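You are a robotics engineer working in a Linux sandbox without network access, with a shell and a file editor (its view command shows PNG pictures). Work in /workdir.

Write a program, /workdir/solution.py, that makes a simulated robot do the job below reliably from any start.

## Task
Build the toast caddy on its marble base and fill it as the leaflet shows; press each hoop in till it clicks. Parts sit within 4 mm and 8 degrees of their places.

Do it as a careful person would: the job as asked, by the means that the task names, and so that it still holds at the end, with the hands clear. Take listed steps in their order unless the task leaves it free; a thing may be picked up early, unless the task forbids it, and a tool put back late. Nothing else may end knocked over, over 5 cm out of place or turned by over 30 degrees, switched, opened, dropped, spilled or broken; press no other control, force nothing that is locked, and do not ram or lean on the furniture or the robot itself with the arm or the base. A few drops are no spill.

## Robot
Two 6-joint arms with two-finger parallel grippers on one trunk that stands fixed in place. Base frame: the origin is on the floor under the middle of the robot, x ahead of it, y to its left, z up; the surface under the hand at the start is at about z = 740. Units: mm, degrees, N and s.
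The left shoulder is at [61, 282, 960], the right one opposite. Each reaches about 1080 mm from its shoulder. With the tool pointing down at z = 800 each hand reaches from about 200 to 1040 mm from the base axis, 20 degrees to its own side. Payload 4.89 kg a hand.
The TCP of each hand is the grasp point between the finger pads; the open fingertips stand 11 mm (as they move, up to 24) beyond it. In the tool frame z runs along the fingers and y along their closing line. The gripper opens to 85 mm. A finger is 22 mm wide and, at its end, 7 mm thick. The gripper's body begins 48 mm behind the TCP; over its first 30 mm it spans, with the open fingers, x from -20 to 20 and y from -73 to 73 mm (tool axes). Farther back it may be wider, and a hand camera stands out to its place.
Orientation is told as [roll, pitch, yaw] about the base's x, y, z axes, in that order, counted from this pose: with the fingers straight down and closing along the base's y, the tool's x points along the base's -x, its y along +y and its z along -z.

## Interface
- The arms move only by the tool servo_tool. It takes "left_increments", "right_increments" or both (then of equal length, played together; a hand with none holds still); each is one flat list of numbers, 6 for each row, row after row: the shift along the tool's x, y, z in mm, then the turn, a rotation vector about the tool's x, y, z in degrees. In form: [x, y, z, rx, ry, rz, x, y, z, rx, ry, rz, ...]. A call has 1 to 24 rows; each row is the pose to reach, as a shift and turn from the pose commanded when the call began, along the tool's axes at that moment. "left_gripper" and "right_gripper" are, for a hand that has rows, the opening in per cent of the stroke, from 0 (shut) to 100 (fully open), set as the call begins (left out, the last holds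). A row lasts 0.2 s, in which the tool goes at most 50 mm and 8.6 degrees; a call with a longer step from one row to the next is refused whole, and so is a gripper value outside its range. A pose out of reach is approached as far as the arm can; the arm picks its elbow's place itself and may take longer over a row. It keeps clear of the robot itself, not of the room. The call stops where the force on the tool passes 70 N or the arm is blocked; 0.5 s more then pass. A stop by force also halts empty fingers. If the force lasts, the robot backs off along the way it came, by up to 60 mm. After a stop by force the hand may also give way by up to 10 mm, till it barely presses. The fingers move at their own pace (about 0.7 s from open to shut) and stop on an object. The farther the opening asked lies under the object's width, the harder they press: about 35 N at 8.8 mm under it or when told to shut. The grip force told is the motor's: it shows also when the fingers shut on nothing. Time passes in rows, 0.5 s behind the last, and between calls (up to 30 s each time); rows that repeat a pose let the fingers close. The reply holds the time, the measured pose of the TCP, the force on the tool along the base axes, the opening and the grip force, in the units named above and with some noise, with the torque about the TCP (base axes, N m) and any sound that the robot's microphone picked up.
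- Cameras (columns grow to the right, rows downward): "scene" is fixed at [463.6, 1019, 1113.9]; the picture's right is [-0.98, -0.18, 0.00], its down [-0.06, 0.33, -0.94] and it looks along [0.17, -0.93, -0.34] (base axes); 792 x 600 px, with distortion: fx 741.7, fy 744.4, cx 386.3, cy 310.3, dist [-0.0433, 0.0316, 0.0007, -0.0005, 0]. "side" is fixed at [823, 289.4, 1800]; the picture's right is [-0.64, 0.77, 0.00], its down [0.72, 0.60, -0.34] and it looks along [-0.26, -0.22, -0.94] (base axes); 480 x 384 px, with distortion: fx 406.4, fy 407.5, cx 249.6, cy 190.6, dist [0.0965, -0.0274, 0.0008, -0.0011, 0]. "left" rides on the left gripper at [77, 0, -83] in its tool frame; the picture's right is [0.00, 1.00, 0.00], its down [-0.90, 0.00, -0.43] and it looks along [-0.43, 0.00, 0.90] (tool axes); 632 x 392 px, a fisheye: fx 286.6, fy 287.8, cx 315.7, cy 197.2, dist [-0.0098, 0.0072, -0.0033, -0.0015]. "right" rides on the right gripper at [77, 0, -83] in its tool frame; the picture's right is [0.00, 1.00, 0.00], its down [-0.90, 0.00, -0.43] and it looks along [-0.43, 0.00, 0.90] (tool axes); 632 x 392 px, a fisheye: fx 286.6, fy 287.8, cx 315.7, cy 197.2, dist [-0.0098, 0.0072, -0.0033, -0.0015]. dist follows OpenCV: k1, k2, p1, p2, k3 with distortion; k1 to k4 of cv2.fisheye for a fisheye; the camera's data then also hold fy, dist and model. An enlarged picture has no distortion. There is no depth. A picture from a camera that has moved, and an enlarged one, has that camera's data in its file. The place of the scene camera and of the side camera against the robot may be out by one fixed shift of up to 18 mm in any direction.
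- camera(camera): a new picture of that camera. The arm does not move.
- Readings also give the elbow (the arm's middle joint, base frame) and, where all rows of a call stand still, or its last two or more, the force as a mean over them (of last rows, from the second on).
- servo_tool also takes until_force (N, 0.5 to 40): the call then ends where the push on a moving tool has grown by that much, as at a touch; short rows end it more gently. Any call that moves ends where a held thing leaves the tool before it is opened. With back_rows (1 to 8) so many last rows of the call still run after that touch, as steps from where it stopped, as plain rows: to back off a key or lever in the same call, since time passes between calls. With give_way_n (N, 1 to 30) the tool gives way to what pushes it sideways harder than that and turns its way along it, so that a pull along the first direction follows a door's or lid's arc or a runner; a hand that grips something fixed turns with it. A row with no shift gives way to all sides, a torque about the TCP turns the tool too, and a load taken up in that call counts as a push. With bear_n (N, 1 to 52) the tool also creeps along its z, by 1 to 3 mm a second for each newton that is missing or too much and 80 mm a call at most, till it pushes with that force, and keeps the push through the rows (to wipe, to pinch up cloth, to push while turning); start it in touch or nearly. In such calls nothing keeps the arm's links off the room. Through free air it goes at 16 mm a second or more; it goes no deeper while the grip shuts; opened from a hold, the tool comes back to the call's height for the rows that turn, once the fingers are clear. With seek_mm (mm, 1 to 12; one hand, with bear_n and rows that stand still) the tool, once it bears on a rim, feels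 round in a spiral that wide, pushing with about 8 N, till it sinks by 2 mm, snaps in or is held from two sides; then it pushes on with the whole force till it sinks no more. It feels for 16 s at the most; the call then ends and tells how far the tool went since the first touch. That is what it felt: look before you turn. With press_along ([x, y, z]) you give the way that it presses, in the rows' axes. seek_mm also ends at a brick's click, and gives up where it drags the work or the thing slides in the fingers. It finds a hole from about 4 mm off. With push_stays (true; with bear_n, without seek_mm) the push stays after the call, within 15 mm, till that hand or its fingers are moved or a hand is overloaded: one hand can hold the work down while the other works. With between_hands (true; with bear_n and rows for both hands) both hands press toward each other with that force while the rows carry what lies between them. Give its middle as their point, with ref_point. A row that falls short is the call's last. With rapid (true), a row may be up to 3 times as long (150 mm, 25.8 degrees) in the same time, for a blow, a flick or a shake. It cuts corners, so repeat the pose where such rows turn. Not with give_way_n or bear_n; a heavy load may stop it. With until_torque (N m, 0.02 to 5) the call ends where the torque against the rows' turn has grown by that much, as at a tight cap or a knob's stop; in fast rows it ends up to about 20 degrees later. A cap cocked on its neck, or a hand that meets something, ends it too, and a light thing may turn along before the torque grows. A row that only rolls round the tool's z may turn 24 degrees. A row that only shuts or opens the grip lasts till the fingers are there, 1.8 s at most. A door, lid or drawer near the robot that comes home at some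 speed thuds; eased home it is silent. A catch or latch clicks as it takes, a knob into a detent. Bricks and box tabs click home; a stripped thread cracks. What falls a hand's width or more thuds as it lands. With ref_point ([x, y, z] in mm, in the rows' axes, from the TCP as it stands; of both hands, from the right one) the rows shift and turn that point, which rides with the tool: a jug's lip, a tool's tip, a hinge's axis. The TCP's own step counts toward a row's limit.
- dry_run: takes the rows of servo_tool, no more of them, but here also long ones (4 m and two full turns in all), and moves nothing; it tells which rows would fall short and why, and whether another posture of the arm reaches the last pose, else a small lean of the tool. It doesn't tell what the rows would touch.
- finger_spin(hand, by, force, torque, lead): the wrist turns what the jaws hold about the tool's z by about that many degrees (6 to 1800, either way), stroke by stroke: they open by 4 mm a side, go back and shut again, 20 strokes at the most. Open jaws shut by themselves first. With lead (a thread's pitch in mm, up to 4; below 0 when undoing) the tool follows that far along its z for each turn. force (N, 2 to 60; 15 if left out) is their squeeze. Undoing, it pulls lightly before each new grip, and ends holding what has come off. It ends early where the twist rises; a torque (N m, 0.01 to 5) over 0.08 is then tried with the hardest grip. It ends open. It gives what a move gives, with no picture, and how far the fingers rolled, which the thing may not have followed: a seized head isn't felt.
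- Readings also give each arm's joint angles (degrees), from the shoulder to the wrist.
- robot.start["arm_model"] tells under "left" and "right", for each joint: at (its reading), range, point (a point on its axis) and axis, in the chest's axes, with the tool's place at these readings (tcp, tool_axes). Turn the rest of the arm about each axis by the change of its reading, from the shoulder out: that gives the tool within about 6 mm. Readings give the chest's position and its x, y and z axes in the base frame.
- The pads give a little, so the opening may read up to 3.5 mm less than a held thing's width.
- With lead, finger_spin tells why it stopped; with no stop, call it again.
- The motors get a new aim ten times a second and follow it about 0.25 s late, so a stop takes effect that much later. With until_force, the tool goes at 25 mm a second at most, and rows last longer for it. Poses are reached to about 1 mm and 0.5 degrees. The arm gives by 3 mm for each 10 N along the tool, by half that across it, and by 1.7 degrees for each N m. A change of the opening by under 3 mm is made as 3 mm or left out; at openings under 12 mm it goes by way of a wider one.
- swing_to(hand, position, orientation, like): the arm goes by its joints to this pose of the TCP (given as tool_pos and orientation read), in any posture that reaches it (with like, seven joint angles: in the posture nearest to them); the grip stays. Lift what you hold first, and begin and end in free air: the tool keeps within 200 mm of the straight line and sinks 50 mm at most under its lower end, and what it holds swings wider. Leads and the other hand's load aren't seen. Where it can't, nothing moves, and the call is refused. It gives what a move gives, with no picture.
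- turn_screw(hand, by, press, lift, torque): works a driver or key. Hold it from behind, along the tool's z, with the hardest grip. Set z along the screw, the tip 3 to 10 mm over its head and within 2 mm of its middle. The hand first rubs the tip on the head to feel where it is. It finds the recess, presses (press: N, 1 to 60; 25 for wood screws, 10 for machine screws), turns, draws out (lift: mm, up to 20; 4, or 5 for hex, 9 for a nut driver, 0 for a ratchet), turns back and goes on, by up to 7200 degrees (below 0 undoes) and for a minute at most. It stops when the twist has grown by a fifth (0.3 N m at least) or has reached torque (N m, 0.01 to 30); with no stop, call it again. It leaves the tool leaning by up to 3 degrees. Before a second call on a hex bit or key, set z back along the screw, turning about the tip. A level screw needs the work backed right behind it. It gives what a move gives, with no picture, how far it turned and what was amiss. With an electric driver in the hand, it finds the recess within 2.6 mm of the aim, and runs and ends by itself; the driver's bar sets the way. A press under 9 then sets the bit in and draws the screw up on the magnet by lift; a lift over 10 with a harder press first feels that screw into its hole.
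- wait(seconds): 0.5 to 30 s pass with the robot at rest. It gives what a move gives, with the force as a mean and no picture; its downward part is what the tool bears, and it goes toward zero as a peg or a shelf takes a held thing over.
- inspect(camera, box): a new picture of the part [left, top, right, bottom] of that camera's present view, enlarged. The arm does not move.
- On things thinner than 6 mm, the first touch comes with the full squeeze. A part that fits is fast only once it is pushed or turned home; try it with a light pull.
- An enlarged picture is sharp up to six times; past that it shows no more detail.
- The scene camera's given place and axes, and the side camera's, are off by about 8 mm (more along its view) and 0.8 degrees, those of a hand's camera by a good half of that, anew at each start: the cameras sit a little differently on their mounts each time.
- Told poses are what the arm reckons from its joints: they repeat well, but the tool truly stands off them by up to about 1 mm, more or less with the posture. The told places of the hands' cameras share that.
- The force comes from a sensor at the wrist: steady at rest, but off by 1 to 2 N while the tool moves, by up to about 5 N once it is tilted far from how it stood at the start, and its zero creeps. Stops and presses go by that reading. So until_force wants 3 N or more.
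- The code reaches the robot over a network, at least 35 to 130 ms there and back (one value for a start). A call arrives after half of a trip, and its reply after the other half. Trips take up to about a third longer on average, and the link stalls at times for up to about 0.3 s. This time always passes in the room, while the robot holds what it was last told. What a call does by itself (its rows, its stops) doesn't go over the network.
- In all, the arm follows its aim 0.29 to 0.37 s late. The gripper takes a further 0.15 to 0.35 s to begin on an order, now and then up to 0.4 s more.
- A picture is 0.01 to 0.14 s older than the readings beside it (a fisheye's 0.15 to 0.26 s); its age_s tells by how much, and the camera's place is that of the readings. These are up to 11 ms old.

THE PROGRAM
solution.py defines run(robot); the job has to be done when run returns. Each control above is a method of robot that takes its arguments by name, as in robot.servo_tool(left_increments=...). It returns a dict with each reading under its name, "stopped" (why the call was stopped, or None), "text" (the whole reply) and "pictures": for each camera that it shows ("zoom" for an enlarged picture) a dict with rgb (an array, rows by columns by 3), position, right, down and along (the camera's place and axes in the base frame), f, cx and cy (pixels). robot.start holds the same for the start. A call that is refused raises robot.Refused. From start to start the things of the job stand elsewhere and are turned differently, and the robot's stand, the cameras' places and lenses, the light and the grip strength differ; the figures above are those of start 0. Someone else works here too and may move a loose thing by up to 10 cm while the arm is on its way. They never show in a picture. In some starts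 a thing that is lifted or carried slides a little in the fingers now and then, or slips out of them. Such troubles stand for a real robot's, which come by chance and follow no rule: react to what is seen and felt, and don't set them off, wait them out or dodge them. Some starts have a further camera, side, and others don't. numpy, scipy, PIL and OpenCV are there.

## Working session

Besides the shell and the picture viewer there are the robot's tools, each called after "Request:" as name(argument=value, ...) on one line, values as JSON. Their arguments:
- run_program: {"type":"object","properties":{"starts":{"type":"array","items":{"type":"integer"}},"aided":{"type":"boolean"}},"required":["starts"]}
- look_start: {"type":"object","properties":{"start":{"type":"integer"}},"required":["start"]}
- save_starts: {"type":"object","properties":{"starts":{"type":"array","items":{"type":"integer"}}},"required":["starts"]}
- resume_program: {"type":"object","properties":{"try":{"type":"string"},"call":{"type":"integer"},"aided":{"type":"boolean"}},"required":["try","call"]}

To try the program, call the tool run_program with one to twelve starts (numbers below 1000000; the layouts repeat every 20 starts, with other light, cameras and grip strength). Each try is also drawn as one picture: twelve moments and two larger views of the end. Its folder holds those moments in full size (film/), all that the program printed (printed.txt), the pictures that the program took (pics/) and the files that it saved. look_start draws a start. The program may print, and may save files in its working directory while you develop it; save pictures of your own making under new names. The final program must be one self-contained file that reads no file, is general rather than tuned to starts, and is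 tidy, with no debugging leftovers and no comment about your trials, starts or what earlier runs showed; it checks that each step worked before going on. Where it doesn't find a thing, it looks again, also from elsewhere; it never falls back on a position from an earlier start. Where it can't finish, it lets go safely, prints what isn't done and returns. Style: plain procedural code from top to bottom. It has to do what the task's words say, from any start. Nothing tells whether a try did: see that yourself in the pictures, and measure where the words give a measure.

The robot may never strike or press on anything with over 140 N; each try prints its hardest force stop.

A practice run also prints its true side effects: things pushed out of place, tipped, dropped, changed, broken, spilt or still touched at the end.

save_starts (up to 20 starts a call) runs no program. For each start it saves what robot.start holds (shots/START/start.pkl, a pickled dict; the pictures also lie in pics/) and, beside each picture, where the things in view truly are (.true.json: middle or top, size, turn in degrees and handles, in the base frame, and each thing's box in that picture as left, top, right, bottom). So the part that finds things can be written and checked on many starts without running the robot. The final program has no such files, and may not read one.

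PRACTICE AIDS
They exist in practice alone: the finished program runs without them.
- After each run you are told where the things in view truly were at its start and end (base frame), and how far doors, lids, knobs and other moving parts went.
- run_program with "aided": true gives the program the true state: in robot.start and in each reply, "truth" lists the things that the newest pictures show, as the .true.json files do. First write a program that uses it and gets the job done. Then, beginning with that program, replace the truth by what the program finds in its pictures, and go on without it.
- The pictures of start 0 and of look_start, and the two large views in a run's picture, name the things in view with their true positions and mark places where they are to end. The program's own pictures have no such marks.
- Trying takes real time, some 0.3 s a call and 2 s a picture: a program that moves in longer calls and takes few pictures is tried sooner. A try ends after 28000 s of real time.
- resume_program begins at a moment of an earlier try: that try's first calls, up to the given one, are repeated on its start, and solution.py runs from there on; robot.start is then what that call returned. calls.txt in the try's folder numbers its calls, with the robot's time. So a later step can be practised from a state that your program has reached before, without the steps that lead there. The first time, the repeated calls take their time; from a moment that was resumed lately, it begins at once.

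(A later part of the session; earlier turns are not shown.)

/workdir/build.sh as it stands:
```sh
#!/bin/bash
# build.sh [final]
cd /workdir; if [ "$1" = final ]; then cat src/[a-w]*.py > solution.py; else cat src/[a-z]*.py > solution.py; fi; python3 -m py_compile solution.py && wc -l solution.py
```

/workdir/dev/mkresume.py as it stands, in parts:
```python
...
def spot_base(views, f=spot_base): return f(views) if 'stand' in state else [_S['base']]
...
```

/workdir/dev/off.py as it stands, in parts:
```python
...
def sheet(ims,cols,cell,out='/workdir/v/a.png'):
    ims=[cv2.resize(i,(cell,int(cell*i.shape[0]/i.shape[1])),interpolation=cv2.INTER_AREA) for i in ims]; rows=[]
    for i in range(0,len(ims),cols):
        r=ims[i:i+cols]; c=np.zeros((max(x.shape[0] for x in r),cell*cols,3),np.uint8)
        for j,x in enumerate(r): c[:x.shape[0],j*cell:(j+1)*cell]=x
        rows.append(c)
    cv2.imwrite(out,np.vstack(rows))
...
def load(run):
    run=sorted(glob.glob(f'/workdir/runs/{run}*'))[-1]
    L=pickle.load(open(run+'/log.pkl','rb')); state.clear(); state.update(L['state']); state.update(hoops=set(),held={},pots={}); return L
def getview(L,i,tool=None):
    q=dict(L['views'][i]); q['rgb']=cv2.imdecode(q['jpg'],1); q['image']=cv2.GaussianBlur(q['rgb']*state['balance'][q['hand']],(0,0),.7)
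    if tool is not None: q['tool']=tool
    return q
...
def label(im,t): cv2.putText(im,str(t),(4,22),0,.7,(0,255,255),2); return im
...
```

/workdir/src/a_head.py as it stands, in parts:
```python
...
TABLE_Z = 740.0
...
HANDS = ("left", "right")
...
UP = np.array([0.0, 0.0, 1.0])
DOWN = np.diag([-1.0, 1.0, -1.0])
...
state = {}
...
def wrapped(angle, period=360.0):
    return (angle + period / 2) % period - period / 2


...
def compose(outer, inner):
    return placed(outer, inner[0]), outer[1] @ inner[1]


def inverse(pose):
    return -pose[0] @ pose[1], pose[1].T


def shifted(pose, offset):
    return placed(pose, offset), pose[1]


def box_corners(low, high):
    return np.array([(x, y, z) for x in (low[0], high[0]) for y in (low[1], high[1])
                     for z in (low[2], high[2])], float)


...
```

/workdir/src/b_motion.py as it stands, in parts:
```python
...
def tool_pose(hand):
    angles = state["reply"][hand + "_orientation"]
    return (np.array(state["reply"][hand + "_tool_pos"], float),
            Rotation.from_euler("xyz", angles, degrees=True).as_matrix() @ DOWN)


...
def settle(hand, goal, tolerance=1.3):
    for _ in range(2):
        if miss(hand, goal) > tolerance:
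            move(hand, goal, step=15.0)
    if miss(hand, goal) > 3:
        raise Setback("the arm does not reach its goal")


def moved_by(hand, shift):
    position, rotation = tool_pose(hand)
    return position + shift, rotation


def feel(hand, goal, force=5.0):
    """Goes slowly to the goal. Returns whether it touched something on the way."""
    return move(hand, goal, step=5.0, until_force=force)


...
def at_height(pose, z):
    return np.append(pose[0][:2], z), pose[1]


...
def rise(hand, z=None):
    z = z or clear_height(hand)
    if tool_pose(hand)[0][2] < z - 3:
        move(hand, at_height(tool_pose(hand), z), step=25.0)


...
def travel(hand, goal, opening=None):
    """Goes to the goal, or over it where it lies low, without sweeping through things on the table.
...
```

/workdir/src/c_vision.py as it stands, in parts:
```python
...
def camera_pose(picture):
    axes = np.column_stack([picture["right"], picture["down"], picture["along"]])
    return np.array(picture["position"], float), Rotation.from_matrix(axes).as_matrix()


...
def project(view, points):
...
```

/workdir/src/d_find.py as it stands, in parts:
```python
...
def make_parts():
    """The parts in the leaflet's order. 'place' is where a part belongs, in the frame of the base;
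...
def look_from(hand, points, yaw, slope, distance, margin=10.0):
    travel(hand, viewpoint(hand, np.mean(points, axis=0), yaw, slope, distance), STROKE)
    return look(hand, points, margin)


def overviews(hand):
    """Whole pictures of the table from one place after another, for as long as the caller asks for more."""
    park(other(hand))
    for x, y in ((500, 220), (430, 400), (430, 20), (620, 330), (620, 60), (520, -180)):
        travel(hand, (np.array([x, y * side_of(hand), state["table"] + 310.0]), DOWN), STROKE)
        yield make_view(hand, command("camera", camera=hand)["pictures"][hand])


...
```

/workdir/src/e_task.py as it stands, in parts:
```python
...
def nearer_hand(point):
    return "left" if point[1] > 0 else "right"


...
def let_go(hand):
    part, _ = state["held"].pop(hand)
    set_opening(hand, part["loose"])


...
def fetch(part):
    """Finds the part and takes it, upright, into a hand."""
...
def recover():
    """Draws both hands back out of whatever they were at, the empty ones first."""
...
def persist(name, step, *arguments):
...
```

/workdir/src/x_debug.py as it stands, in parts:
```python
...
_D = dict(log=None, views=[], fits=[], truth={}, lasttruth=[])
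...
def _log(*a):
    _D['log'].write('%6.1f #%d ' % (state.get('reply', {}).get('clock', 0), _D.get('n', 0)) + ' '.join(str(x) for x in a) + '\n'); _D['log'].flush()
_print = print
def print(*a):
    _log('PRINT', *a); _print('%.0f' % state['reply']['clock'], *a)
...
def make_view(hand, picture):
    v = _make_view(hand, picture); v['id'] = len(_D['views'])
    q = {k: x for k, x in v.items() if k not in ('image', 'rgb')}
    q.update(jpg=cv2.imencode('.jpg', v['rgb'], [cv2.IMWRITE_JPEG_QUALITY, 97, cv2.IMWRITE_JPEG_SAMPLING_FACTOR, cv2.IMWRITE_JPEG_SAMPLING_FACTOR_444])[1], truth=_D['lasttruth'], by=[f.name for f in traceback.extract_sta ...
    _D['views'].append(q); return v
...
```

```bash
cd /workdir && cat > src/y_tmp.py <<'EOF'
def run(robot):
    _D.update(log=open('log.txt', 'w'), views=[], fits=[], n=0, ends=[])
    try:
        state.clear()
        state.update(robot=robot, reply=dict(robot.start), table=TABLE_Z, base=None, held={}, hoops=set(), pots={},
                     clicked=False, lens={hand: robot.start["pictures"][hand] for hand in HANDS},
                     balance={hand: np.ones(3, np.float32) for hand in HANDS})
        state["mount"] = {hand: compose(inverse(tool_pose(hand)), camera_pose(state["lens"][hand])) for hand in HANDS}
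        state["base"] = spot_base([make_view(hand, state["lens"][hand]) for hand in HANDS])[0]
        r = robot.dry_run(left_increments=[0, 0, -100, 0, 0, 0, 300, 0, 0, 0, 0, 0, -600, 0, 0, 0, 0, 0]); _log('DRY', {k: v for k, v in r.items() if k != 'truth'})
        r = robot.dry_run(left_increments=[0, 0, -50, 0, 0, 0]); _log('DRY', {k: v for k, v in r.items() if k != 'truth'})
        for hand in ("right", "left"):
            persist("camera", calibrate_camera, hand)
        next(overviews("left"))
        for t in [t for t in _D['lasttruth'] if 'pot' in t['name']]:
            place = np.array(t['centre']); hand = nearer_hand(place); ids = []
            try:
                for yaw in (-85, 0, 85):
                    ids.append(look_from(hand, place + box_corners((-22,) * 3, (22,) * 3), yaw, 28, 330, 35)['id'])
                if t['tilt'] > 60:
                    ids.append(look_from(hand, place + box_corners((-22,) * 3, (22,) * 3), wrapped(t['yaw'] + 90, 180), 38, 330, 10)['id'])
            except Setback as s: print(s)
            _log('POT', t['name'], ids, t['centre'], t['yaw'], t['tilt'])
        part = make_parts()[-1]
        for i in range(8):
            try:
                fetch(part)
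                home = moved_by("right", -32 * UP)
                travel("right", at_height((state["base"][0], DOWN), 950))
                travel("right", shifted(home, (0, 0, -40)))
                settle("right", shifted(home, (0, 0, -40)))
                feel("right", home)
                let_go("right"); rise("right")
            except Setback as s:
                print(i, s); recover()
                if 'slipped' in str(s):
                    next(overviews("right")); _log('DROP', [(t['name'], t['centre'], t['yaw'], t['tilt']) for t in _D['lasttruth'] if 'toast' in t['name']])
    except Exception:
        _log(traceback.format_exc()); _print(traceback.format_exc()[-900:])
    finally:
        pickle.dump(dict(views=_D['views'], fits=_D['fits'], ends=_D['ends'], state={k: v for k, v in state.items() if k in ('mount', 'balance', 'table', 'base', 'stand', 'rack', 'lens')}), open('log.pkl', 'wb'))
EOF
./build.sh
```

```text
1444 solution.py
```

Request:
run_program(starts=[1,4,21,24,20,29,37,41,44,17], aided=true)

```text
start 1: the program ran to its end; ended at 271 s after 153 calls; force stops 0; side effects: none; picture: runs/016_start1/film.png
truly, at the start (base frame, mm): marble caddy base middle [654.0, -17.0, 751.0], turned 2.0 degrees; red jam pot middle [776.0, 102.0, 762.0], turned 2.0 degrees; blue butter pot middle [775.0, 313.0, 772.0], turned 8.0 degrees; toast triangle middle [674.0, -207.0, 788.0], turned 0.0 degrees; toast triangle middle [674.0, -273.0, 788.0], turned 0.0 degrees; toast triangle middle [674.0, -339.0, 788.0], turned 0.0 degrees; toast triangle middle [674.0, -405.0, 788.0], turned 0.0 degrees; copper hoop middle [623.0, 396.0, 783.0], turned 1.0 degrees; copper hoop middle [625.0, 346.0, 783.0], turned 1.0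 degrees; copper hoop middle [626.0, 296.0, 783.0], turned 1.0 degrees; copper hoop middle [627.0, 246.0, 783.0], turned 1.0 degrees; copper hoop middle [628.0, 196.0, 783.0], turned 1.0 degrees; black parts board middle [686.0, 297.0, 752.0], turned -89.0 degrees; blue cooling board middle [693.0, -306.0, 759.0], turned -90.0 degrees; napkin middle [676.0, -570.0, 763.0], its own corners [[683.0, -585.0, 741.0], [739.0, -651.0, 745.0], [752.0, -579.0, 771.0], [557.0, -483.0, 743.0]], 23% lying open; leaflet middle [954.0, -4.0, 873.0], turned -90.0 degrees
truly, at the end (base frame, mm): marble caddy base middle [654.0, -17.0, 751.0], turned 2.0 degrees; red jam pot middle [776.0, 102.0, 762.0], turned 2.0 degrees; blue butter pot middle [775.0, 313.0, 772.0], turned 8.0 degrees; toast triangle middle [674.0, -207.0, 788.0], turned -2.0 degrees; toast triangle middle [674.0, -273.0, 788.0], turned 0.0 degrees; toast triangle middle [674.0, -339.0, 788.0], turned 0.0 degrees; toast triangle middle [674.0, -405.0, 788.0], turned 0.0 degrees; copper hoop middle [623.0, 396.0, 783.0], turned 1.0 degrees; copper hoop middle [625.0, 346.0, 783.0], turned 1.0 degrees; copper hoop middle [626.0, 296.0, 783.0], turned 1.0 degrees; copper hoop middle [627.0, 246.0, 783.0], turned 1.0 degrees; copper hoop middle [628.0, 196.0, 783.0], turned 1.0 degrees; blue cooling board middle [693.0, -306.0, 759.0], turned -90.0 degrees; leaflet middle [954.0, -4.0, 873.0], turned -90.0 degrees; napkin middle [676.0, -570.0, 763.0], its own corners [[683.0, -585.0, 741.0], [739.0, -651.0, 745.0], [752.0, -579.0, 771.0], [557.0, -483.0, 743.0]], 23% lying open; black parts board middle [686.0, 297.0, 752.0], turned -89.0 degrees

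start 4: the program ran to its end; ended at 276 s after 151 calls; force stops 0; side effects: none; picture: runs/016_start4/film.png
truly, at the start (base frame, mm): marble caddy base middle [645.0, -5.0, 751.0], turned 11.0 degrees; red jam pot middle [501.0, 173.0, 762.0], turned 91.0 degrees; blue butter pot middle [529.0, 255.0, 768.0], turned 83.0 degrees; toast triangle middle [665.0, -202.0, 788.0], turned -3.0 degrees; toast triangle middle [661.0, -268.0, 788.0], turned -3.0 degrees; toast triangle middle [657.0, -334.0, 788.0], turned -3.0 degrees; toast triangle middle [653.0, -400.0, 788.0], turned -3.0 degrees; copper hoop middle [634.0, 385.0, 783.0], turned 0.0 degrees; copper hoop middle [634.0, 335.0, 783.0], turned 0.0 degrees; copper hoop middle [634.0, 285.0, 783.0], turned 0.0 degrees; copper hoop middle [634.0, 235.0, 783.0], turned 0.0 degrees; copper hoop middle [634.0, 185.0, 783.0], turned 0.0 degrees; blue cooling board middle [678.0, -302.0, 759.0], turned -93.0 degrees; black parts board middle [694.0, 285.0, 752.0], turned -90.0 degrees; napkin middle [676.0, -570.0, 763.0], its own corners [[683.0, -585.0, 741.0], [739.0, -651.0, 745.0], [752.0, -579.0, 771.0], [557.0, -483.0, 743.0]], 23% lying open
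truly, at the end (base frame, mm): marble caddy base middle [645.0, -5.0, 751.0], turned 11.0 degrees; red jam pot middle [501.0, 173.0, 762.0], turned 91.0 degrees; blue butter pot middle [529.0, 255.0, 768.0], turned 83.0 degrees; toast triangle middle [663.0, -202.0, 788.0], turned -3.0 degrees; toast triangle middle [661.0, -268.0, 788.0], turned -3.0 degrees; toast triangle middle [657.0, -334.0, 788.0], turned -3.0 degrees; toast triangle middle [653.0, -400.0, 788.0], turned -3.0 degrees; copper hoop middle [634.0, 385.0, 783.0], turned 0.0 degrees; copper hoop middle [634.0, 335.0, 783.0], turned 0.0 degrees; copper hoop middle [634.0, 285.0, 783.0], turned 0.0 degrees; copper hoop middle [634.0, 235.0, 783.0], turned 0.0 degrees; copper hoop middle [634.0, 185.0, 783.0], turned 0.0 degrees; blue cooling board middle [678.0, -302.0, 759.0], turned -93.0 degrees; leaflet middle [959.0, 6.0, 873.0], turned -93.0 degrees; napkin middle [676.0, -570.0, 763.0], its own corners [[683.0, -585.0, 741.0], [739.0, -651.0, 745.0], [752.0, -579.0, 771.0], [557.0, -483.0, 743.0]], 23% lying open; black parts board middle [694.0, 285.0, 752.0], turned -90.0 degrees

start 21: the program ran to its end; ended at 276 s after 152 calls; force stops 0; side effects: none; picture: runs/016_start21/film.png
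truly, at the start (base frame, mm): marble caddy base middle [654.0, -17.0, 751.0], turned 2.0 degrees; red jam pot middle [775.0, 103.0, 762.0], turned 2.0 degrees; blue butter pot middle [775.0, 313.0, 772.0], turned 8.0 degrees; toast triangle middle [674.0, -207.0, 788.0], turned 0.0 degrees; toast triangle middle [674.0, -273.0, 788.0], turned 0.0 degrees; toast triangle middle [674.0, -339.0, 788.0], turned 0.0 degrees; toast triangle middle [674.0, -405.0, 788.0], turned 0.0 degrees; copper hoop middle [623.0, 396.0, 783.0], turned 1.0 degrees; copper hoop middle [624.0, 346.0, 783.0], turned 1.0 degrees; copper hoop middle [626.0, 296.0, 783.0], turned 1.0 degrees; copper hoop middle [627.0, 246.0, 783.0], turned 1.0 degrees; copper hoop middle [628.0, 196.0, 783.0], turned 1.0 degrees; black parts board middle [686.0, 298.0, 752.0], turned -89.0 degrees; blue cooling board middle [693.0, -306.0, 759.0], turned -90.0 degrees; napkin middle [677.0, -570.0, 763.0], its own corners [[683.0, -585.0, 741.0], [740.0, -651.0, 745.0], [752.0, -579.0, 771.0], [557.0, -483.0, 743.0]], 23% lying open; leaflet middle [954.0, -4.0, 873.0], turned -90.0 degrees
truly, at the end (base frame, mm): marble caddy base middle [654.0, -17.0, 751.0], turned 2.0 degrees; red jam pot middle [775.0, 103.0, 762.0], turned 2.0 degrees; blue butter pot middle [775.0, 313.0, 772.0], turned 8.0 degrees; toast triangle middle [673.0, -208.0, 788.0], turned 0.0 degrees; toast triangle middle [674.0, -273.0, 788.0], turned 0.0 degrees; toast triangle middle [674.0, -339.0, 788.0], turned 0.0 degrees; toast triangle middle [674.0, -405.0, 788.0], turned 0.0 degrees; copper hoop middle [623.0, 396.0, 783.0], turned 1.0 degrees; copper hoop middle [624.0, 346.0, 783.0], turned 1.0 degrees; copper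 hoop middle [626.0, 296.0, 783.0], turned 1.0 degrees; copper hoop middle [627.0, 246.0, 783.0], turned 1.0 degrees; copper hoop middle [628.0, 196.0, 783.0], turned 1.0 degrees; blue cooling board middle [693.0, -306.0, 759.0], turned -90.0 degrees; leaflet middle [954.0, -4.0, 873.0], turned -90.0 degrees; napkin middle [677.0, -570.0, 763.0], its own corners [[683.0, -585.0, 741.0], [740.0, -651.0, 745.0], [752.0, -579.0, 771.0], [557.0, -483.0, 743.0]], 23% lying open; black parts board middle [686.0, 298.0, 752.0], turned -89.0 degrees

start 24: the program ran to its end; ended at 276 s after 151 calls; force stops 0; side effects: none; picture: runs/016_start24/film.png
truly, at the start (base frame, mm): marble caddy base middle [645.0, -5.0, 751.0], turned 11.0 degrees; red jam pot middle [501.0, 173.0, 762.0], turned 91.0 degrees; blue butter pot middle [529.0, 256.0, 768.0], turned 83.0 degrees; toast triangle middle [665.0, -202.0, 788.0], turned -3.0 degrees; toast triangle middle [661.0, -268.0, 788.0], turned -3.0 degrees; toast triangle middle [657.0, -334.0, 788.0], turned -3.0 degrees; toast triangle middle [653.0, -399.0, 788.0], turned -3.0 degrees; copper hoop middle [634.0, 385.0, 783.0], turned 0.0 degrees; copper hoop middle [634.0, 335.0, 783.0], turned 0.0 degrees; copper hoop middle [634.0, 285.0, 783.0], turned 0.0 degrees; copper hoop middle [634.0, 235.0, 783.0], turned 0.0 degrees; copper hoop middle [634.0, 185.0, 783.0], turned 0.0 degrees; blue cooling board middle [678.0, -302.0, 759.0], turned -93.0 degrees; napkin middle [677.0, -570.0, 763.0], its own corners [[683.0, -585.0, 741.0], [740.0, -651.0, 745.0], [752.0, -579.0, 771.0], [557.0, -483.0, 743.0]], 23% lying open; black parts board middle [694.0, 285.0, 752.0], turned -90.0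 degrees
truly, at the end (base frame, mm): marble caddy base middle [645.0, -5.0, 751.0], turned 11.0 degrees; red jam pot middle [501.0, 173.0, 762.0], turned 91.0 degrees; blue butter pot middle [529.0, 256.0, 768.0], turned 83.0 degrees; toast triangle middle [662.0, -202.0, 788.0], turned -2.0 degrees; toast triangle middle [661.0, -268.0, 788.0], turned -3.0 degrees; toast triangle middle [657.0, -334.0, 788.0], turned -3.0 degrees; toast triangle middle [653.0, -400.0, 788.0], turned -3.0 degrees; copper hoop middle [634.0, 385.0, 783.0], turned 0.0 degrees; copper hoop middle [634.0, 335.0, 783.0], turned 0.0 degrees; copper hoop middle [634.0, 285.0, 783.0], turned 0.0 degrees; copper hoop middle [634.0, 235.0, 783.0], turned 0.0 degrees; copper hoop middle [634.0, 185.0, 783.0], turned 0.0 degrees; blue cooling board middle [678.0, -302.0, 759.0], turned -93.0 degrees; leaflet middle [959.0, 6.0, 873.0], turned -93.0 degrees; napkin middle [677.0, -570.0, 763.0], its own corners [[683.0, -585.0, 741.0], [740.0, -651.0, 745.0], [752.0, -579.0, 771.0], [557.0, -483.0, 743.0]], 23% lying open; black parts board middle [694.0, 285.0, 752.0], turned -90.0 degrees

start 20: the program ran to its end; ended at 278 s after 151 calls; force stops 0; side effects: none; picture: runs/016_start20/film.png
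truly, at the start (base frame, mm): marble caddy base middle [670.0, 97.0, 751.0], turned -4.0 degrees; red jam pot middle [498.0, 416.0, 762.0], turned -93.0 degrees; blue butter pot middle [599.0, 571.0, 762.0], turned -144.0 degrees; toast triangle middle [675.0, -106.0, 788.0], turned 0.0 degrees; toast triangle middle [675.0, -172.0, 788.0], turned 0.0 degrees; toast triangle middle [675.0, -238.0, 788.0], turned 0.0 degrees; toast triangle middle [675.0, -304.0, 788.0], turned 0.0 degrees; copper hoop middle [634.0, 485.0, 783.0], turned 0.0 degrees; copper hoop middle [634.0, 435.0, 783.0], turned 0.0 degrees; copper hoop middle [634.0, 385.0, 783.0], turned 0.0 degrees; copper hoop middle [634.0, 335.0, 783.0], turned 0.0 degrees; copper hoop middle [634.0, 285.0, 783.0], turned 0.0 degrees; black parts board middle [694.0, 385.0, 752.0], turned -90.0 degrees; blue cooling board middle [694.0, -205.0, 759.0], turned -90.0 degrees; napkin middle [677.0, -470.0, 763.0], its own corners [[683.0, -485.0, 741.0], [740.0, -551.0, 745.0], [752.0, -479.0, 771.0], [557.0, -383.0, 743.0]], 23% lying open
truly, at the end (base frame, mm): marble caddy base middle [670.0, 97.0, 751.0], turned -4.0 degrees; red jam pot middle [498.0, 416.0, 762.0], turned -93.0 degrees; blue butter pot middle [599.0, 571.0, 762.0], turned -144.0 degrees; toast triangle middle [674.0, -107.0, 788.0], turned 0.0 degrees; toast triangle middle [675.0, -172.0, 788.0], turned 0.0 degrees; toast triangle middle [675.0, -238.0, 788.0], turned 0.0 degrees; toast triangle middle [675.0, -304.0, 788.0], turned 0.0 degrees; copper hoop middle [634.0, 485.0, 783.0], turned 0.0 degrees; copper hoop middle [634.0, 435.0, 783.0], turned 0.0 degrees; copper hoop middle [634.0, 385.0, 783.0], turned 0.0 degrees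; copper hoop middle [634.0, 335.0, 783.0], turned 0.0 degrees; copper hoop middle [634.0, 285.0, 783.0], turned 0.0 degrees; blue cooling board middle [694.0, -205.0, 759.0], turned -90.0 degrees; leaflet middle [959.0, 113.0, 873.0], turned -93.0 degrees; black parts board middle [694.0, 385.0, 752.0], turned -90.0 degrees; napkin middle [677.0, -470.0, 763.0], its own corners [[683.0, -485.0, 741.0], [740.0, -551.0, 745.0], [752.0, -479.0, 771.0], [557.0, -383.0, 743.0]], 23% lying open

start 29: the program ran to its end; ended at 286 s after 155 calls; force stops 0; side effects: none; picture: runs/016_start29/film.png
truly, at the start (base frame, mm): marble caddy base middle [598.0, 51.0, 751.0], turned -18.0 degrees; red jam pot middle [759.0, 23.0, 762.0], turned 3.0 degrees; blue butter pot middle [446.0, 405.0, 762.0], turned -95.0 degrees; toast triangle middle [625.0, -156.0, 788.0], turned 0.0 degrees; toast triangle middle [625.0, -222.0, 788.0], turned 0.0 degrees; toast triangle middle [625.0, -288.0, 788.0], turned 0.0 degrees; toast triangle middle [625.0, -354.0, 788.0], turned 0.0 degrees; copper hoop middle [582.0, 465.0, 783.0], turned -2.0 degrees; copper hoop middle [580.0, 415.0, 783.0], turned -2.0 degrees; copper hoop middle [578.0, 365.0, 783.0], turned -2.0 degrees; copper hoop middle [576.0, 315.0, 783.0], turned -2.0 degrees; copper hoop middle [574.0, 265.0, 783.0], turned -2.0 degrees; black parts board middle [638.0, 363.0, 752.0], turned -92.0 degrees; blue cooling board middle [644.0, -255.0, 759.0], turned -90.0 degrees; leaflet middle [900.0, 56.0, 873.0], turned -90.0 degrees; napkin middle [626.0, -520.0, 763.0], its own corners [[633.0, -535.0, 741.0], [689.0, -601.0, 745.0], [702.0, -529.0, 771.0], [507.0, -433.0, 743.0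]], 23% lying open
truly, at the end (base frame, mm): marble caddy base middle [598.0, 51.0, 751.0], turned -18.0 degrees; red jam pot middle [759.0, 23.0, 762.0], turned 3.0 degrees; blue butter pot middle [446.0, 405.0, 762.0], turned -95.0 degrees; toast triangle middle [623.0, -156.0, 788.0], turned -2.0 degrees; toast triangle middle [625.0, -222.0, 788.0], turned 0.0 degrees; toast triangle middle [625.0, -288.0, 788.0], turned 0.0 degrees; toast triangle middle [625.0, -354.0, 788.0], turned 0.0 degrees; copper hoop middle [582.0, 465.0, 783.0], turned -2.0 degrees; copper hoop middle [580.0, 415.0, 783.0], turned -2.0 degrees; copper hoop middle [578.0, 365.0, 783.0], turned -2.0 degrees; copper hoop middle [576.0, 315.0, 783.0], turned -2.0 degrees; copper hoop middle [574.0, 265.0, 783.0], turned -2.0 degrees; blue cooling board middle [644.0, -255.0, 759.0], turned -90.0 degrees; leaflet middle [900.0, 56.0, 873.0], turned -90.0 degrees; black parts board middle [638.0, 363.0, 752.0], turned -92.0 degrees; napkin middle [626.0, -520.0, 763.0], its own corners [[633.0, -535.0, 741.0], [689.0, -601.0, 745.0], [702.0, -529.0, 771.0], [507.0, -433.0, 743.0]], 23% lying open

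start 37: the program ran to its end; ended at 292 s after 158 calls; force stops 0; side effects: none; picture: runs/016_start37/film.png
truly, at the start (base frame, mm): marble caddy base middle [615.0, 51.0, 751.0], turned -2.0 degrees; red jam pot middle [729.0, 424.0, 772.0], turned 32.0 degrees; blue butter pot middle [715.0, 149.0, 762.0], turned 5.0 degrees; toast triangle middle [605.0, -153.0, 788.0], turned 1.0 degrees; toast triangle middle [607.0, -219.0, 788.0], turned 1.0 degrees; toast triangle middle [608.0, -285.0, 788.0], turned 1.0 degrees; toast triangle middle [610.0, -351.0, 788.0], turned 1.0 degrees; copper hoop middle [584.0, 435.0, 783.0], turned 0.0 degrees; copper hoop middle [584.0, 385.0, 783.0], turned 0.0 degrees; copper hoop middle [584.0, 335.0, 783.0], turned 0.0 degrees; copper hoop middle [584.0, 285.0, 783.0], turned 0.0 degrees; copper hoop middle [584.0, 235.0, 783.0], turned 0.0 degrees; blue cooling board middle [626.0, -252.0, 759.0], turned -89.0 degrees; black parts board middle [644.0, 335.0, 752.0], turned -90.0 degrees; napkin middle [626.0, -520.0, 763.0], its own corners [[633.0, -535.0, 741.0], [689.0, -601.0, 745.0], [702.0, -529.0, 771.0], [507.0, -433.0, 743.0]], 23% lying open; leaflet middle [909.0, 14.0, 873.0], turned -91.0 degrees
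truly, at the end (base frame, mm): marble caddy base middle [615.0, 51.0, 751.0], turned -2.0 degrees; red jam pot middle [729.0, 424.0, 772.0], turned 32.0 degrees; blue butter pot middle [715.0, 149.0, 762.0], turned 5.0 degrees; toast triangle middle [605.0, -153.0, 788.0], turned 0.0 degrees; toast triangle middle [607.0, -219.0, 788.0], turned 1.0 degrees; toast triangle middle [608.0, -285.0, 788.0], turned 1.0 degrees; toast triangle middle [610.0, -351.0, 788.0], turned 1.0 degrees; copper hoop middle [584.0, 435.0, 783.0], turned 0.0 degrees; copper hoop middle [584.0, 385.0, 783.0], turned 0.0 degrees; copper hoop middle [584.0, 335.0, 783.0], turned 0.0 degrees; copper hoop middle [584.0, 285.0, 783.0], turned 0.0 degrees; copper hoop middle [584.0, 235.0, 783.0], turned 0.0 degrees; blue cooling board middle [626.0, -252.0, 759.0], turned -89.0 degrees; leaflet middle [909.0, 14.0, 873.0], turned -91.0 degrees; black parts board middle [644.0, 335.0, 752.0], turned -90.0 degrees; napkin middle [626.0, -520.0, 763.0], its own corners [[633.0, -535.0, 741.0], [689.0, -601.0, 745.0], [702.0, -529.0, 771.0], [507.0, -433.0, 743.0]], 23% lying open

start 41: the program ran to its end; ended at 295 s after 158 calls; force stops 0; side effects: none; picture: runs/016_start41/film.png
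truly, at the start (base frame, mm): marble caddy base middle [654.0, -17.0, 751.0], turned 2.0 degrees; red jam pot middle [775.0, 103.0, 762.0], turned 2.0 degrees; blue butter pot middle [775.0, 313.0, 772.0], turned 8.0 degrees; toast triangle middle [674.0, -207.0, 788.0], turned 0.0 degrees; toast triangle middle [674.0, -273.0, 788.0], turned 0.0 degrees; toast triangle middle [674.0, -339.0, 788.0], turned 0.0 degrees; toast triangle middle [674.0, -405.0, 788.0], turned 0.0 degrees; copper hoop middle [623.0, 396.0, 783.0], turned 1.0 degrees; copper hoop middle [624.0, 346.0, 783.0], turned 1.0 degrees; copper hoop middle [626.0, 296.0, 783.0], turned 1.0 degrees; copper hoop middle [627.0, 246.0, 783.0], turned 1.0 degrees; copper hoop middle [628.0, 196.0, 783.0], turned 1.0 degrees; blue cooling board middle [693.0, -306.0, 759.0], turned -90.0 degrees; black parts board middle [686.0, 298.0, 752.0], turned -89.0 degrees; napkin middle [677.0, -570.0, 763.0], its own corners [[683.0, -585.0, 741.0], [740.0, -651.0, 745.0], [752.0, -579.0, 771.0], [557.0, -483.0, 743.0]], 23% lying open
truly, at the end (base frame, mm): marble caddy base middle [654.0, -17.0, 751.0], turned 2.0 degrees; red jam pot middle [775.0, 103.0, 762.0], turned 2.0 degrees; blue butter pot middle [775.0, 313.0, 772.0], turned 8.0 degrees; toast triangle middle [673.0, -206.0, 788.0], turned 0.0 degrees; toast triangle middle [674.0, -273.0, 788.0], turned 0.0 degrees; toast triangle middle [674.0, -339.0, 788.0], turned 0.0 degrees; toast triangle middle [674.0, -405.0, 788.0], turned 0.0 degrees; copper hoop middle [623.0, 396.0, 783.0], turned 1.0 degrees; copper hoop middle [624.0, 346.0, 783.0], turned 1.0 degrees; copper hoop middle [626.0, 296.0, 783.0], turned 1.0 degrees; copper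 hoop middle [627.0, 246.0, 783.0], turned 1.0 degrees; copper hoop middle [628.0, 196.0, 783.0], turned 1.0 degrees; blue cooling board middle [693.0, -306.0, 759.0], turned -90.0 degrees; leaflet middle [954.0, -4.0, 873.0], turned -90.0 degrees; napkin middle [677.0, -570.0, 763.0], its own corners [[683.0, -585.0, 741.0], [740.0, -651.0, 745.0], [752.0, -579.0, 771.0], [557.0, -483.0, 743.0]], 23% lying open; black parts board middle [686.0, 298.0, 752.0], turned -89.0 degrees

start 44: the program ran to its end; ended at 284 s after 151 calls; force stops 0; side effects: none; picture: runs/016_start44/film.png
truly, at the start (base frame, mm): marble caddy base middle [645.0, -5.0, 751.0], turned 11.0 degrees; red jam pot middle [501.0, 173.0, 762.0], turned 91.0 degrees; blue butter pot middle [529.0, 255.0, 768.0], turned 83.0 degrees; toast triangle middle [665.0, -202.0, 788.0], turned -3.0 degrees; toast triangle middle [661.0, -268.0, 788.0], turned -3.0 degrees; toast triangle middle [657.0, -334.0, 788.0], turned -3.0 degrees; toast triangle middle [653.0, -400.0, 788.0], turned -3.0 degrees; copper hoop middle [634.0, 385.0, 783.0], turned 0.0 degrees; copper hoop middle [634.0, 335.0, 783.0], turned 0.0 degrees; copper hoop middle [634.0, 285.0, 783.0], turned 0.0 degrees; copper hoop middle [634.0, 235.0, 783.0], turned 0.0 degrees; copper hoop middle [634.0, 185.0, 783.0], turned 0.0 degrees; blue cooling board middle [678.0, -302.0, 759.0], turned -93.0 degrees; napkin middle [676.0, -570.0, 763.0], its own corners [[683.0, -585.0, 741.0], [739.0, -651.0, 745.0], [752.0, -579.0, 771.0], [557.0, -483.0, 743.0]], 23% lying open; black parts board middle [694.0, 285.0, 752.0], turned -90.0 degrees
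truly, at the end (base frame, mm): marble caddy base middle [645.0, -5.0, 751.0], turned 11.0 degrees; red jam pot middle [501.0, 173.0, 762.0], turned 91.0 degrees; blue butter pot middle [529.0, 255.0, 768.0], turned 83.0 degrees; toast triangle middle [664.0, -202.0, 788.0], turned -2.0 degrees; toast triangle middle [661.0, -268.0, 788.0], turned -3.0 degrees; toast triangle middle [657.0, -334.0, 788.0], turned -3.0 degrees; toast triangle middle [653.0, -400.0, 788.0], turned -3.0 degrees; copper hoop middle [634.0, 385.0, 783.0], turned 0.0 degrees; copper hoop middle [634.0, 335.0, 783.0], turned 0.0 degrees; copper hoop middle [634.0, 285.0, 783.0], turned 0.0 degrees; copper hoop middle [634.0, 235.0, 783.0], turned 0.0 degrees; copper hoop middle [634.0, 185.0, 783.0], turned 0.0 degrees; blue cooling board middle [678.0, -302.0, 759.0], turned -93.0 degrees; leaflet middle [959.0, 6.0, 873.0], turned -93.0 degrees; napkin middle [676.0, -570.0, 763.0], its own corners [[683.0, -585.0, 741.0], [739.0, -651.0, 745.0], [752.0, -579.0, 771.0], [557.0, -483.0, 743.0]], 23% lying open; black parts board middle [694.0, 285.0, 752.0], turned -90.0 degrees

start 17: the program ran to its end; ended at 282 s after 153 calls; force stops 0; side effects: none; picture: runs/016_start17/film.png
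truly, at the start (base frame, mm): marble caddy base middle [615.0, 51.0, 751.0], turned -2.0 degrees; red jam pot middle [729.0, 424.0, 772.0], turned 32.0 degrees; blue butter pot middle [715.0, 149.0, 762.0], turned 5.0 degrees; toast triangle middle [605.0, -153.0, 788.0], turned 1.0 degrees; toast triangle middle [607.0, -219.0, 788.0], turned 1.0 degrees; toast triangle middle [608.0, -285.0, 788.0], turned 1.0 degrees; toast triangle middle [610.0, -351.0, 788.0], turned 1.0 degrees; copper hoop middle [584.0, 435.0, 783.0], turned 0.0 degrees; copper hoop middle [584.0, 385.0, 783.0], turned 0.0 degrees; copper hoop middle [584.0, 335.0, 783.0], turned 0.0 degrees; copper hoop middle [584.0, 285.0, 783.0], turned 0.0 degrees; copper hoop middle [584.0, 235.0, 783.0], turned 0.0 degrees; blue cooling board middle [626.0, -252.0, 759.0], turned -89.0 degrees; black parts board middle [644.0, 335.0, 752.0], turned -90.0 degrees; napkin middle [627.0, -520.0, 763.0], its own corners [[633.0, -535.0, 741.0], [690.0, -601.0, 745.0], [702.0, -529.0, 771.0], [507.0, -433.0, 743.0]], 23% lying open
truly, at the end (base frame, mm): marble caddy base middle [615.0, 51.0, 751.0], turned -2.0 degrees; red jam pot middle [729.0, 424.0, 772.0], turned 32.0 degrees; blue butter pot middle [715.0, 149.0, 762.0], turned 5.0 degrees; toast triangle middle [608.0, -154.0, 788.0], turned 0.0 degrees; toast triangle middle [607.0, -219.0, 788.0], turned 1.0 degrees; toast triangle middle [608.0, -285.0, 788.0], turned 1.0 degrees; toast triangle middle [610.0, -351.0, 788.0], turned 1.0 degrees; copper hoop middle [584.0, 435.0, 783.0], turned 0.0 degrees; copper hoop middle [584.0, 385.0, 783.0], turned 0.0 degrees; copper hoop middle [584.0, 335.0, 783.0], turned 0.0 degrees;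 copper hoop middle [584.0, 285.0, 783.0], turned 0.0 degrees; copper hoop middle [584.0, 235.0, 783.0], turned 0.0 degrees; blue cooling board middle [626.0, -252.0, 759.0], turned -89.0 degrees; leaflet middle [909.0, 15.0, 873.0], turned -91.0 degrees; black parts board middle [644.0, 335.0, 752.0], turned -90.0 degrees; napkin middle [627.0, -520.0, 763.0], its own corners [[633.0, -535.0, 741.0], [690.0, -601.0, 745.0], [702.0, -529.0, 771.0], [507.0, -433.0, 743.0]], 23% lying open
```

```bash
cd /workdir; grep -h "DRY" runs/016_start1/log.txt | cut -c1-1200; grep "PRINT\|DROP" runs/016_*/log.txt | cut -c1-200; grep -h "POT" runs/016_*/log.txt | cut -c1-120; grep -h -A1 -B3 "slipped" runs/015_start1/log.txt runs/010_start4/log.txt | cut -c1-200
```

```text
   0.0 #0 DRY {'stopped': None, 'text': 'left hand would fall short: row 3 (row 3: joint 3 at its end (1 is at the shoulder); short by 296.0 mm and 0.0 degrees; no clear posture reaches the last pose from here)', 'left hand would fall short': 'row 3 (row 3: joint 3 at its end (1 is at the shoulder); short by 296.0 mm and 0.0 degrees; no clear posture reaches the last pose from here)', 'pictures': {}}
   0.0 #0 DRY {'stopped': None, 'text': 'every row is in reach', 'every row is in reach': '', 'pictures': {}}
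  56.9 #29 POT red jam pot [11, 12, 13, 14] [776.0, 102.0, 762.0] 2.0 90
  66.6 #35 POT blue butter pot [15, 16, 17] [775.0, 313.0, 772.0] 8.0 0
  50.2 #26 POT red jam pot [11, 12, 13] [729.0, 424.0, 772.0] 32.0 0
  71.4 #36 POT blue butter pot [14, 15, 16, 17] [715.0, 149.0, 762.0] 5.0 90
  54.3 #28 POT red jam pot [11, 12, 13, 14] [498.0, 416.0, 762.0] -93.0 90
  65.5 #34 POT blue butter pot [15, 16, 17] [599.0, 571.0, 762.0] -144.0 0
  57.5 #29 POT red jam pot [11, 12, 13, 14] [775.0, 103.0, 762.0] 2.0 90
  67.3 #35 POT blue butter pot [15, 16, 17] [775.0, 313.0, 772.0] 8.0 0
  55.0 #28 POT red jam pot [11, 12, 13, 14] [501.0, 173.0, 762.0] 91.0 90
  66.5 #34 POT blue butter pot [15, 16, 17] [529.0, 256.0, 768.0] 83.0 22
  51.8 #26 POT red jam pot [11, 12, 13] [759.0, 23.0, 762.0] 3.0 0
  70.3 #35 POT blue butter pot [14, 15, 16, 17] [446.0, 405.0, 762.0] -95.0 90
  51.0 #26 POT red jam pot [11, 12, 13] [729.0, 424.0, 772.0] 32.0 0
  72.6 #36 POT blue butter pot [14, 15, 16, 17] [715.0, 149.0, 762.0] 5.0 90
  54.5 #28 POT red jam pot [11, 12, 13, 14] [501.0, 173.0, 762.0] 91.0 90
  65.8 #34 POT blue butter pot [15, 16, 17] [529.0, 255.0, 768.0] 83.0 22
  59.4 #29 POT red jam pot [11, 12, 13, 14] [775.0, 103.0, 762.0] 2.0 90
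  69.5 #35 POT blue butter pot [15, 16, 17] [775.0, 313.0, 772.0] 8.0 0
  56.3 #28 POT red jam pot [11, 12, 13, 14] [501.0, 173.0, 762.0] 91.0 90
  67.9 #34 POT blue butter pot [15, 16, 17] [529.0, 255.0, 768.0] 83.0 22
  47.4 #25 FIT12 pick hoop_outline [12] sup 0.98 [628.5, 195.3, 749.9] [-0.5, -0.1, 1.2] delta [-0.1, -0.4, -0.0] [0.2, -0.0, -0.4] ERR [0.4, -0.5, 0.1] true yaw 1.0 tilt 0
  48.7 #26   servo left 1 {'left_gripper': 0.0} [628.9, 196.6, 825.5] [-1.0, -0.1, 1.5] F [-0.4, 0.2, 0.7] w 4.7 31.7   
  50.5 #27   servo left 9 {'until_force': 12} [628.7, 196.9, 852.0] [-1.0, -0.1, 1.5] F [0.3, 0.1, -0.4] w 0.0 26.8 stopped in row 7 (left hand): the held thing left the tool; the commanded pose is no
  50.5 #27 PRINT hoop 1: the hoop slipped out of the fingers
  50.5 #27 > recover []
--
 189.9 #122 > put_in ['left', 'hoop 4']
 191.6 #123   servo left 5 {} [624.3, 344.6, 923.9] [0.0, -0.1, 2.2] F [-0.4, -0.2, -0.7] w 4.7 31.8   
 193.5 #124   servo left 12 {} [643.5, 99.8, 923.2] [0.4, 0.0, 2.2] F [-0.1, 0.3, 0.3] w 0.0 28.1 stopped in row 7 (left hand): the held thing left the tool; the commanded pose is now the measured one
 193.5 #124 PRINT hoop 4: the hoop slipped out of the fingers
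 193.5 #124 > recover []
--
 144.6 #90 FIT48 pick hoop_outline [33] sup 0.90 [633.8, 334.1, 749.7] [-0.6, -0.0, -0.4] delta [0.0, -0.0, -0.0] [-0.2, 0.0, -0.6] ERR [-0.2, -0.5, -0.1] true yaw 0.0 tilt 0
 146.3 #91   servo left 1 {'left_gripper': 0.0} [633.5, 334.2, 825.4] [-0.5, 0.1, 0.3] F [0.4, 0.0, -0.2] w 4.8 23.3  
 148.3 #92   servo left 9 {'until_force': 12} [632.8, 334.3, 857.1] [-0.5, 0.0, 0.3] F [-0.1, 0.1, -0.5] w 0.0 20.8 ng left the tool; the commanded pose is now the measured one 
 148.3 #92 PRINT hoop 4: the hoop slipped out of the fingers
 148.3 #92 > recover []
--
 193.9 #122 FIT68 pick hoop_outline [42] sup 0.91 [633.8, 384.5, 749.7] [-0.2, -0.1, -0.2] delta [-0.0, 0.2, -0.0] [-0.1, -0.0, -0.3] ERR [-0.2, -0.4, -0.1] true yaw 0.0 tilt 0
 195.5 #123   servo left 1 {'left_gripper': 0.0} [634.0, 384.3, 825.5] [0.1, -0.1, 0.3] F [-1.2, -0.2, 2.0] w 4.8 23.8  
 197.9 #124   servo left 9 {'until_force': 12} [634.2, 384.0, 857.3] [0.1, -0.1, 0.3] F [0.1, -0.1, -0.7] w 0.0 20.8 ng left the tool; the commanded pose is now the measured one 
 197.9 #124 PRINT hoop 5: the hoop slipped out of the fingers
 197.9 #124 > recover []
```

```bash
cd /workdir && cat > dev/potset.py <<'EOF'
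exec(open('/workdir/dev/off.py').read())
import re,ast
def potset():
    for run in sorted(glob.glob('/workdir/runs/016_*')):
        L=pickle.load(open(run+'/log.pkl','rb')); state.clear(); state.update(L['state']); state.update(hoops=set(),held={},pots={})
        for l in open(run+'/log.txt'):
            m=re.search(r'POT (.*pot) (\[.*?\]) (\[.*?\]) (\S+) (\S+)',l)
            if m: yield run[-9:],m[1],[getview(L,i) for i in ast.literal_eval(m[2])],np.array(ast.literal_eval(m[3])),float(m[4]),float(m[5])
if __name__=='__main__':
    ims=[]
    for run,name,V,c,yaw,tilt in potset():
        if tilt>60 and run[-2:] in ('t1','20','24','29','17','41'):
            for v in V:
                p=project(v,c); r=int(38*v['f']/330); x,y=p.astype(int); im=cv2.copyMakeBorder(v['rgb'][:,:,::-1],r,r,r,r,0)[y:y+2*r,x:x+2*r]
                ims.append(label(cv2.resize(im,(200,200),interpolation=cv2.INTER_AREA),run[-3:]))
    sheet(ims,8,200)
EOF
python3 dev/potset.py
```

```text
(no output)
```

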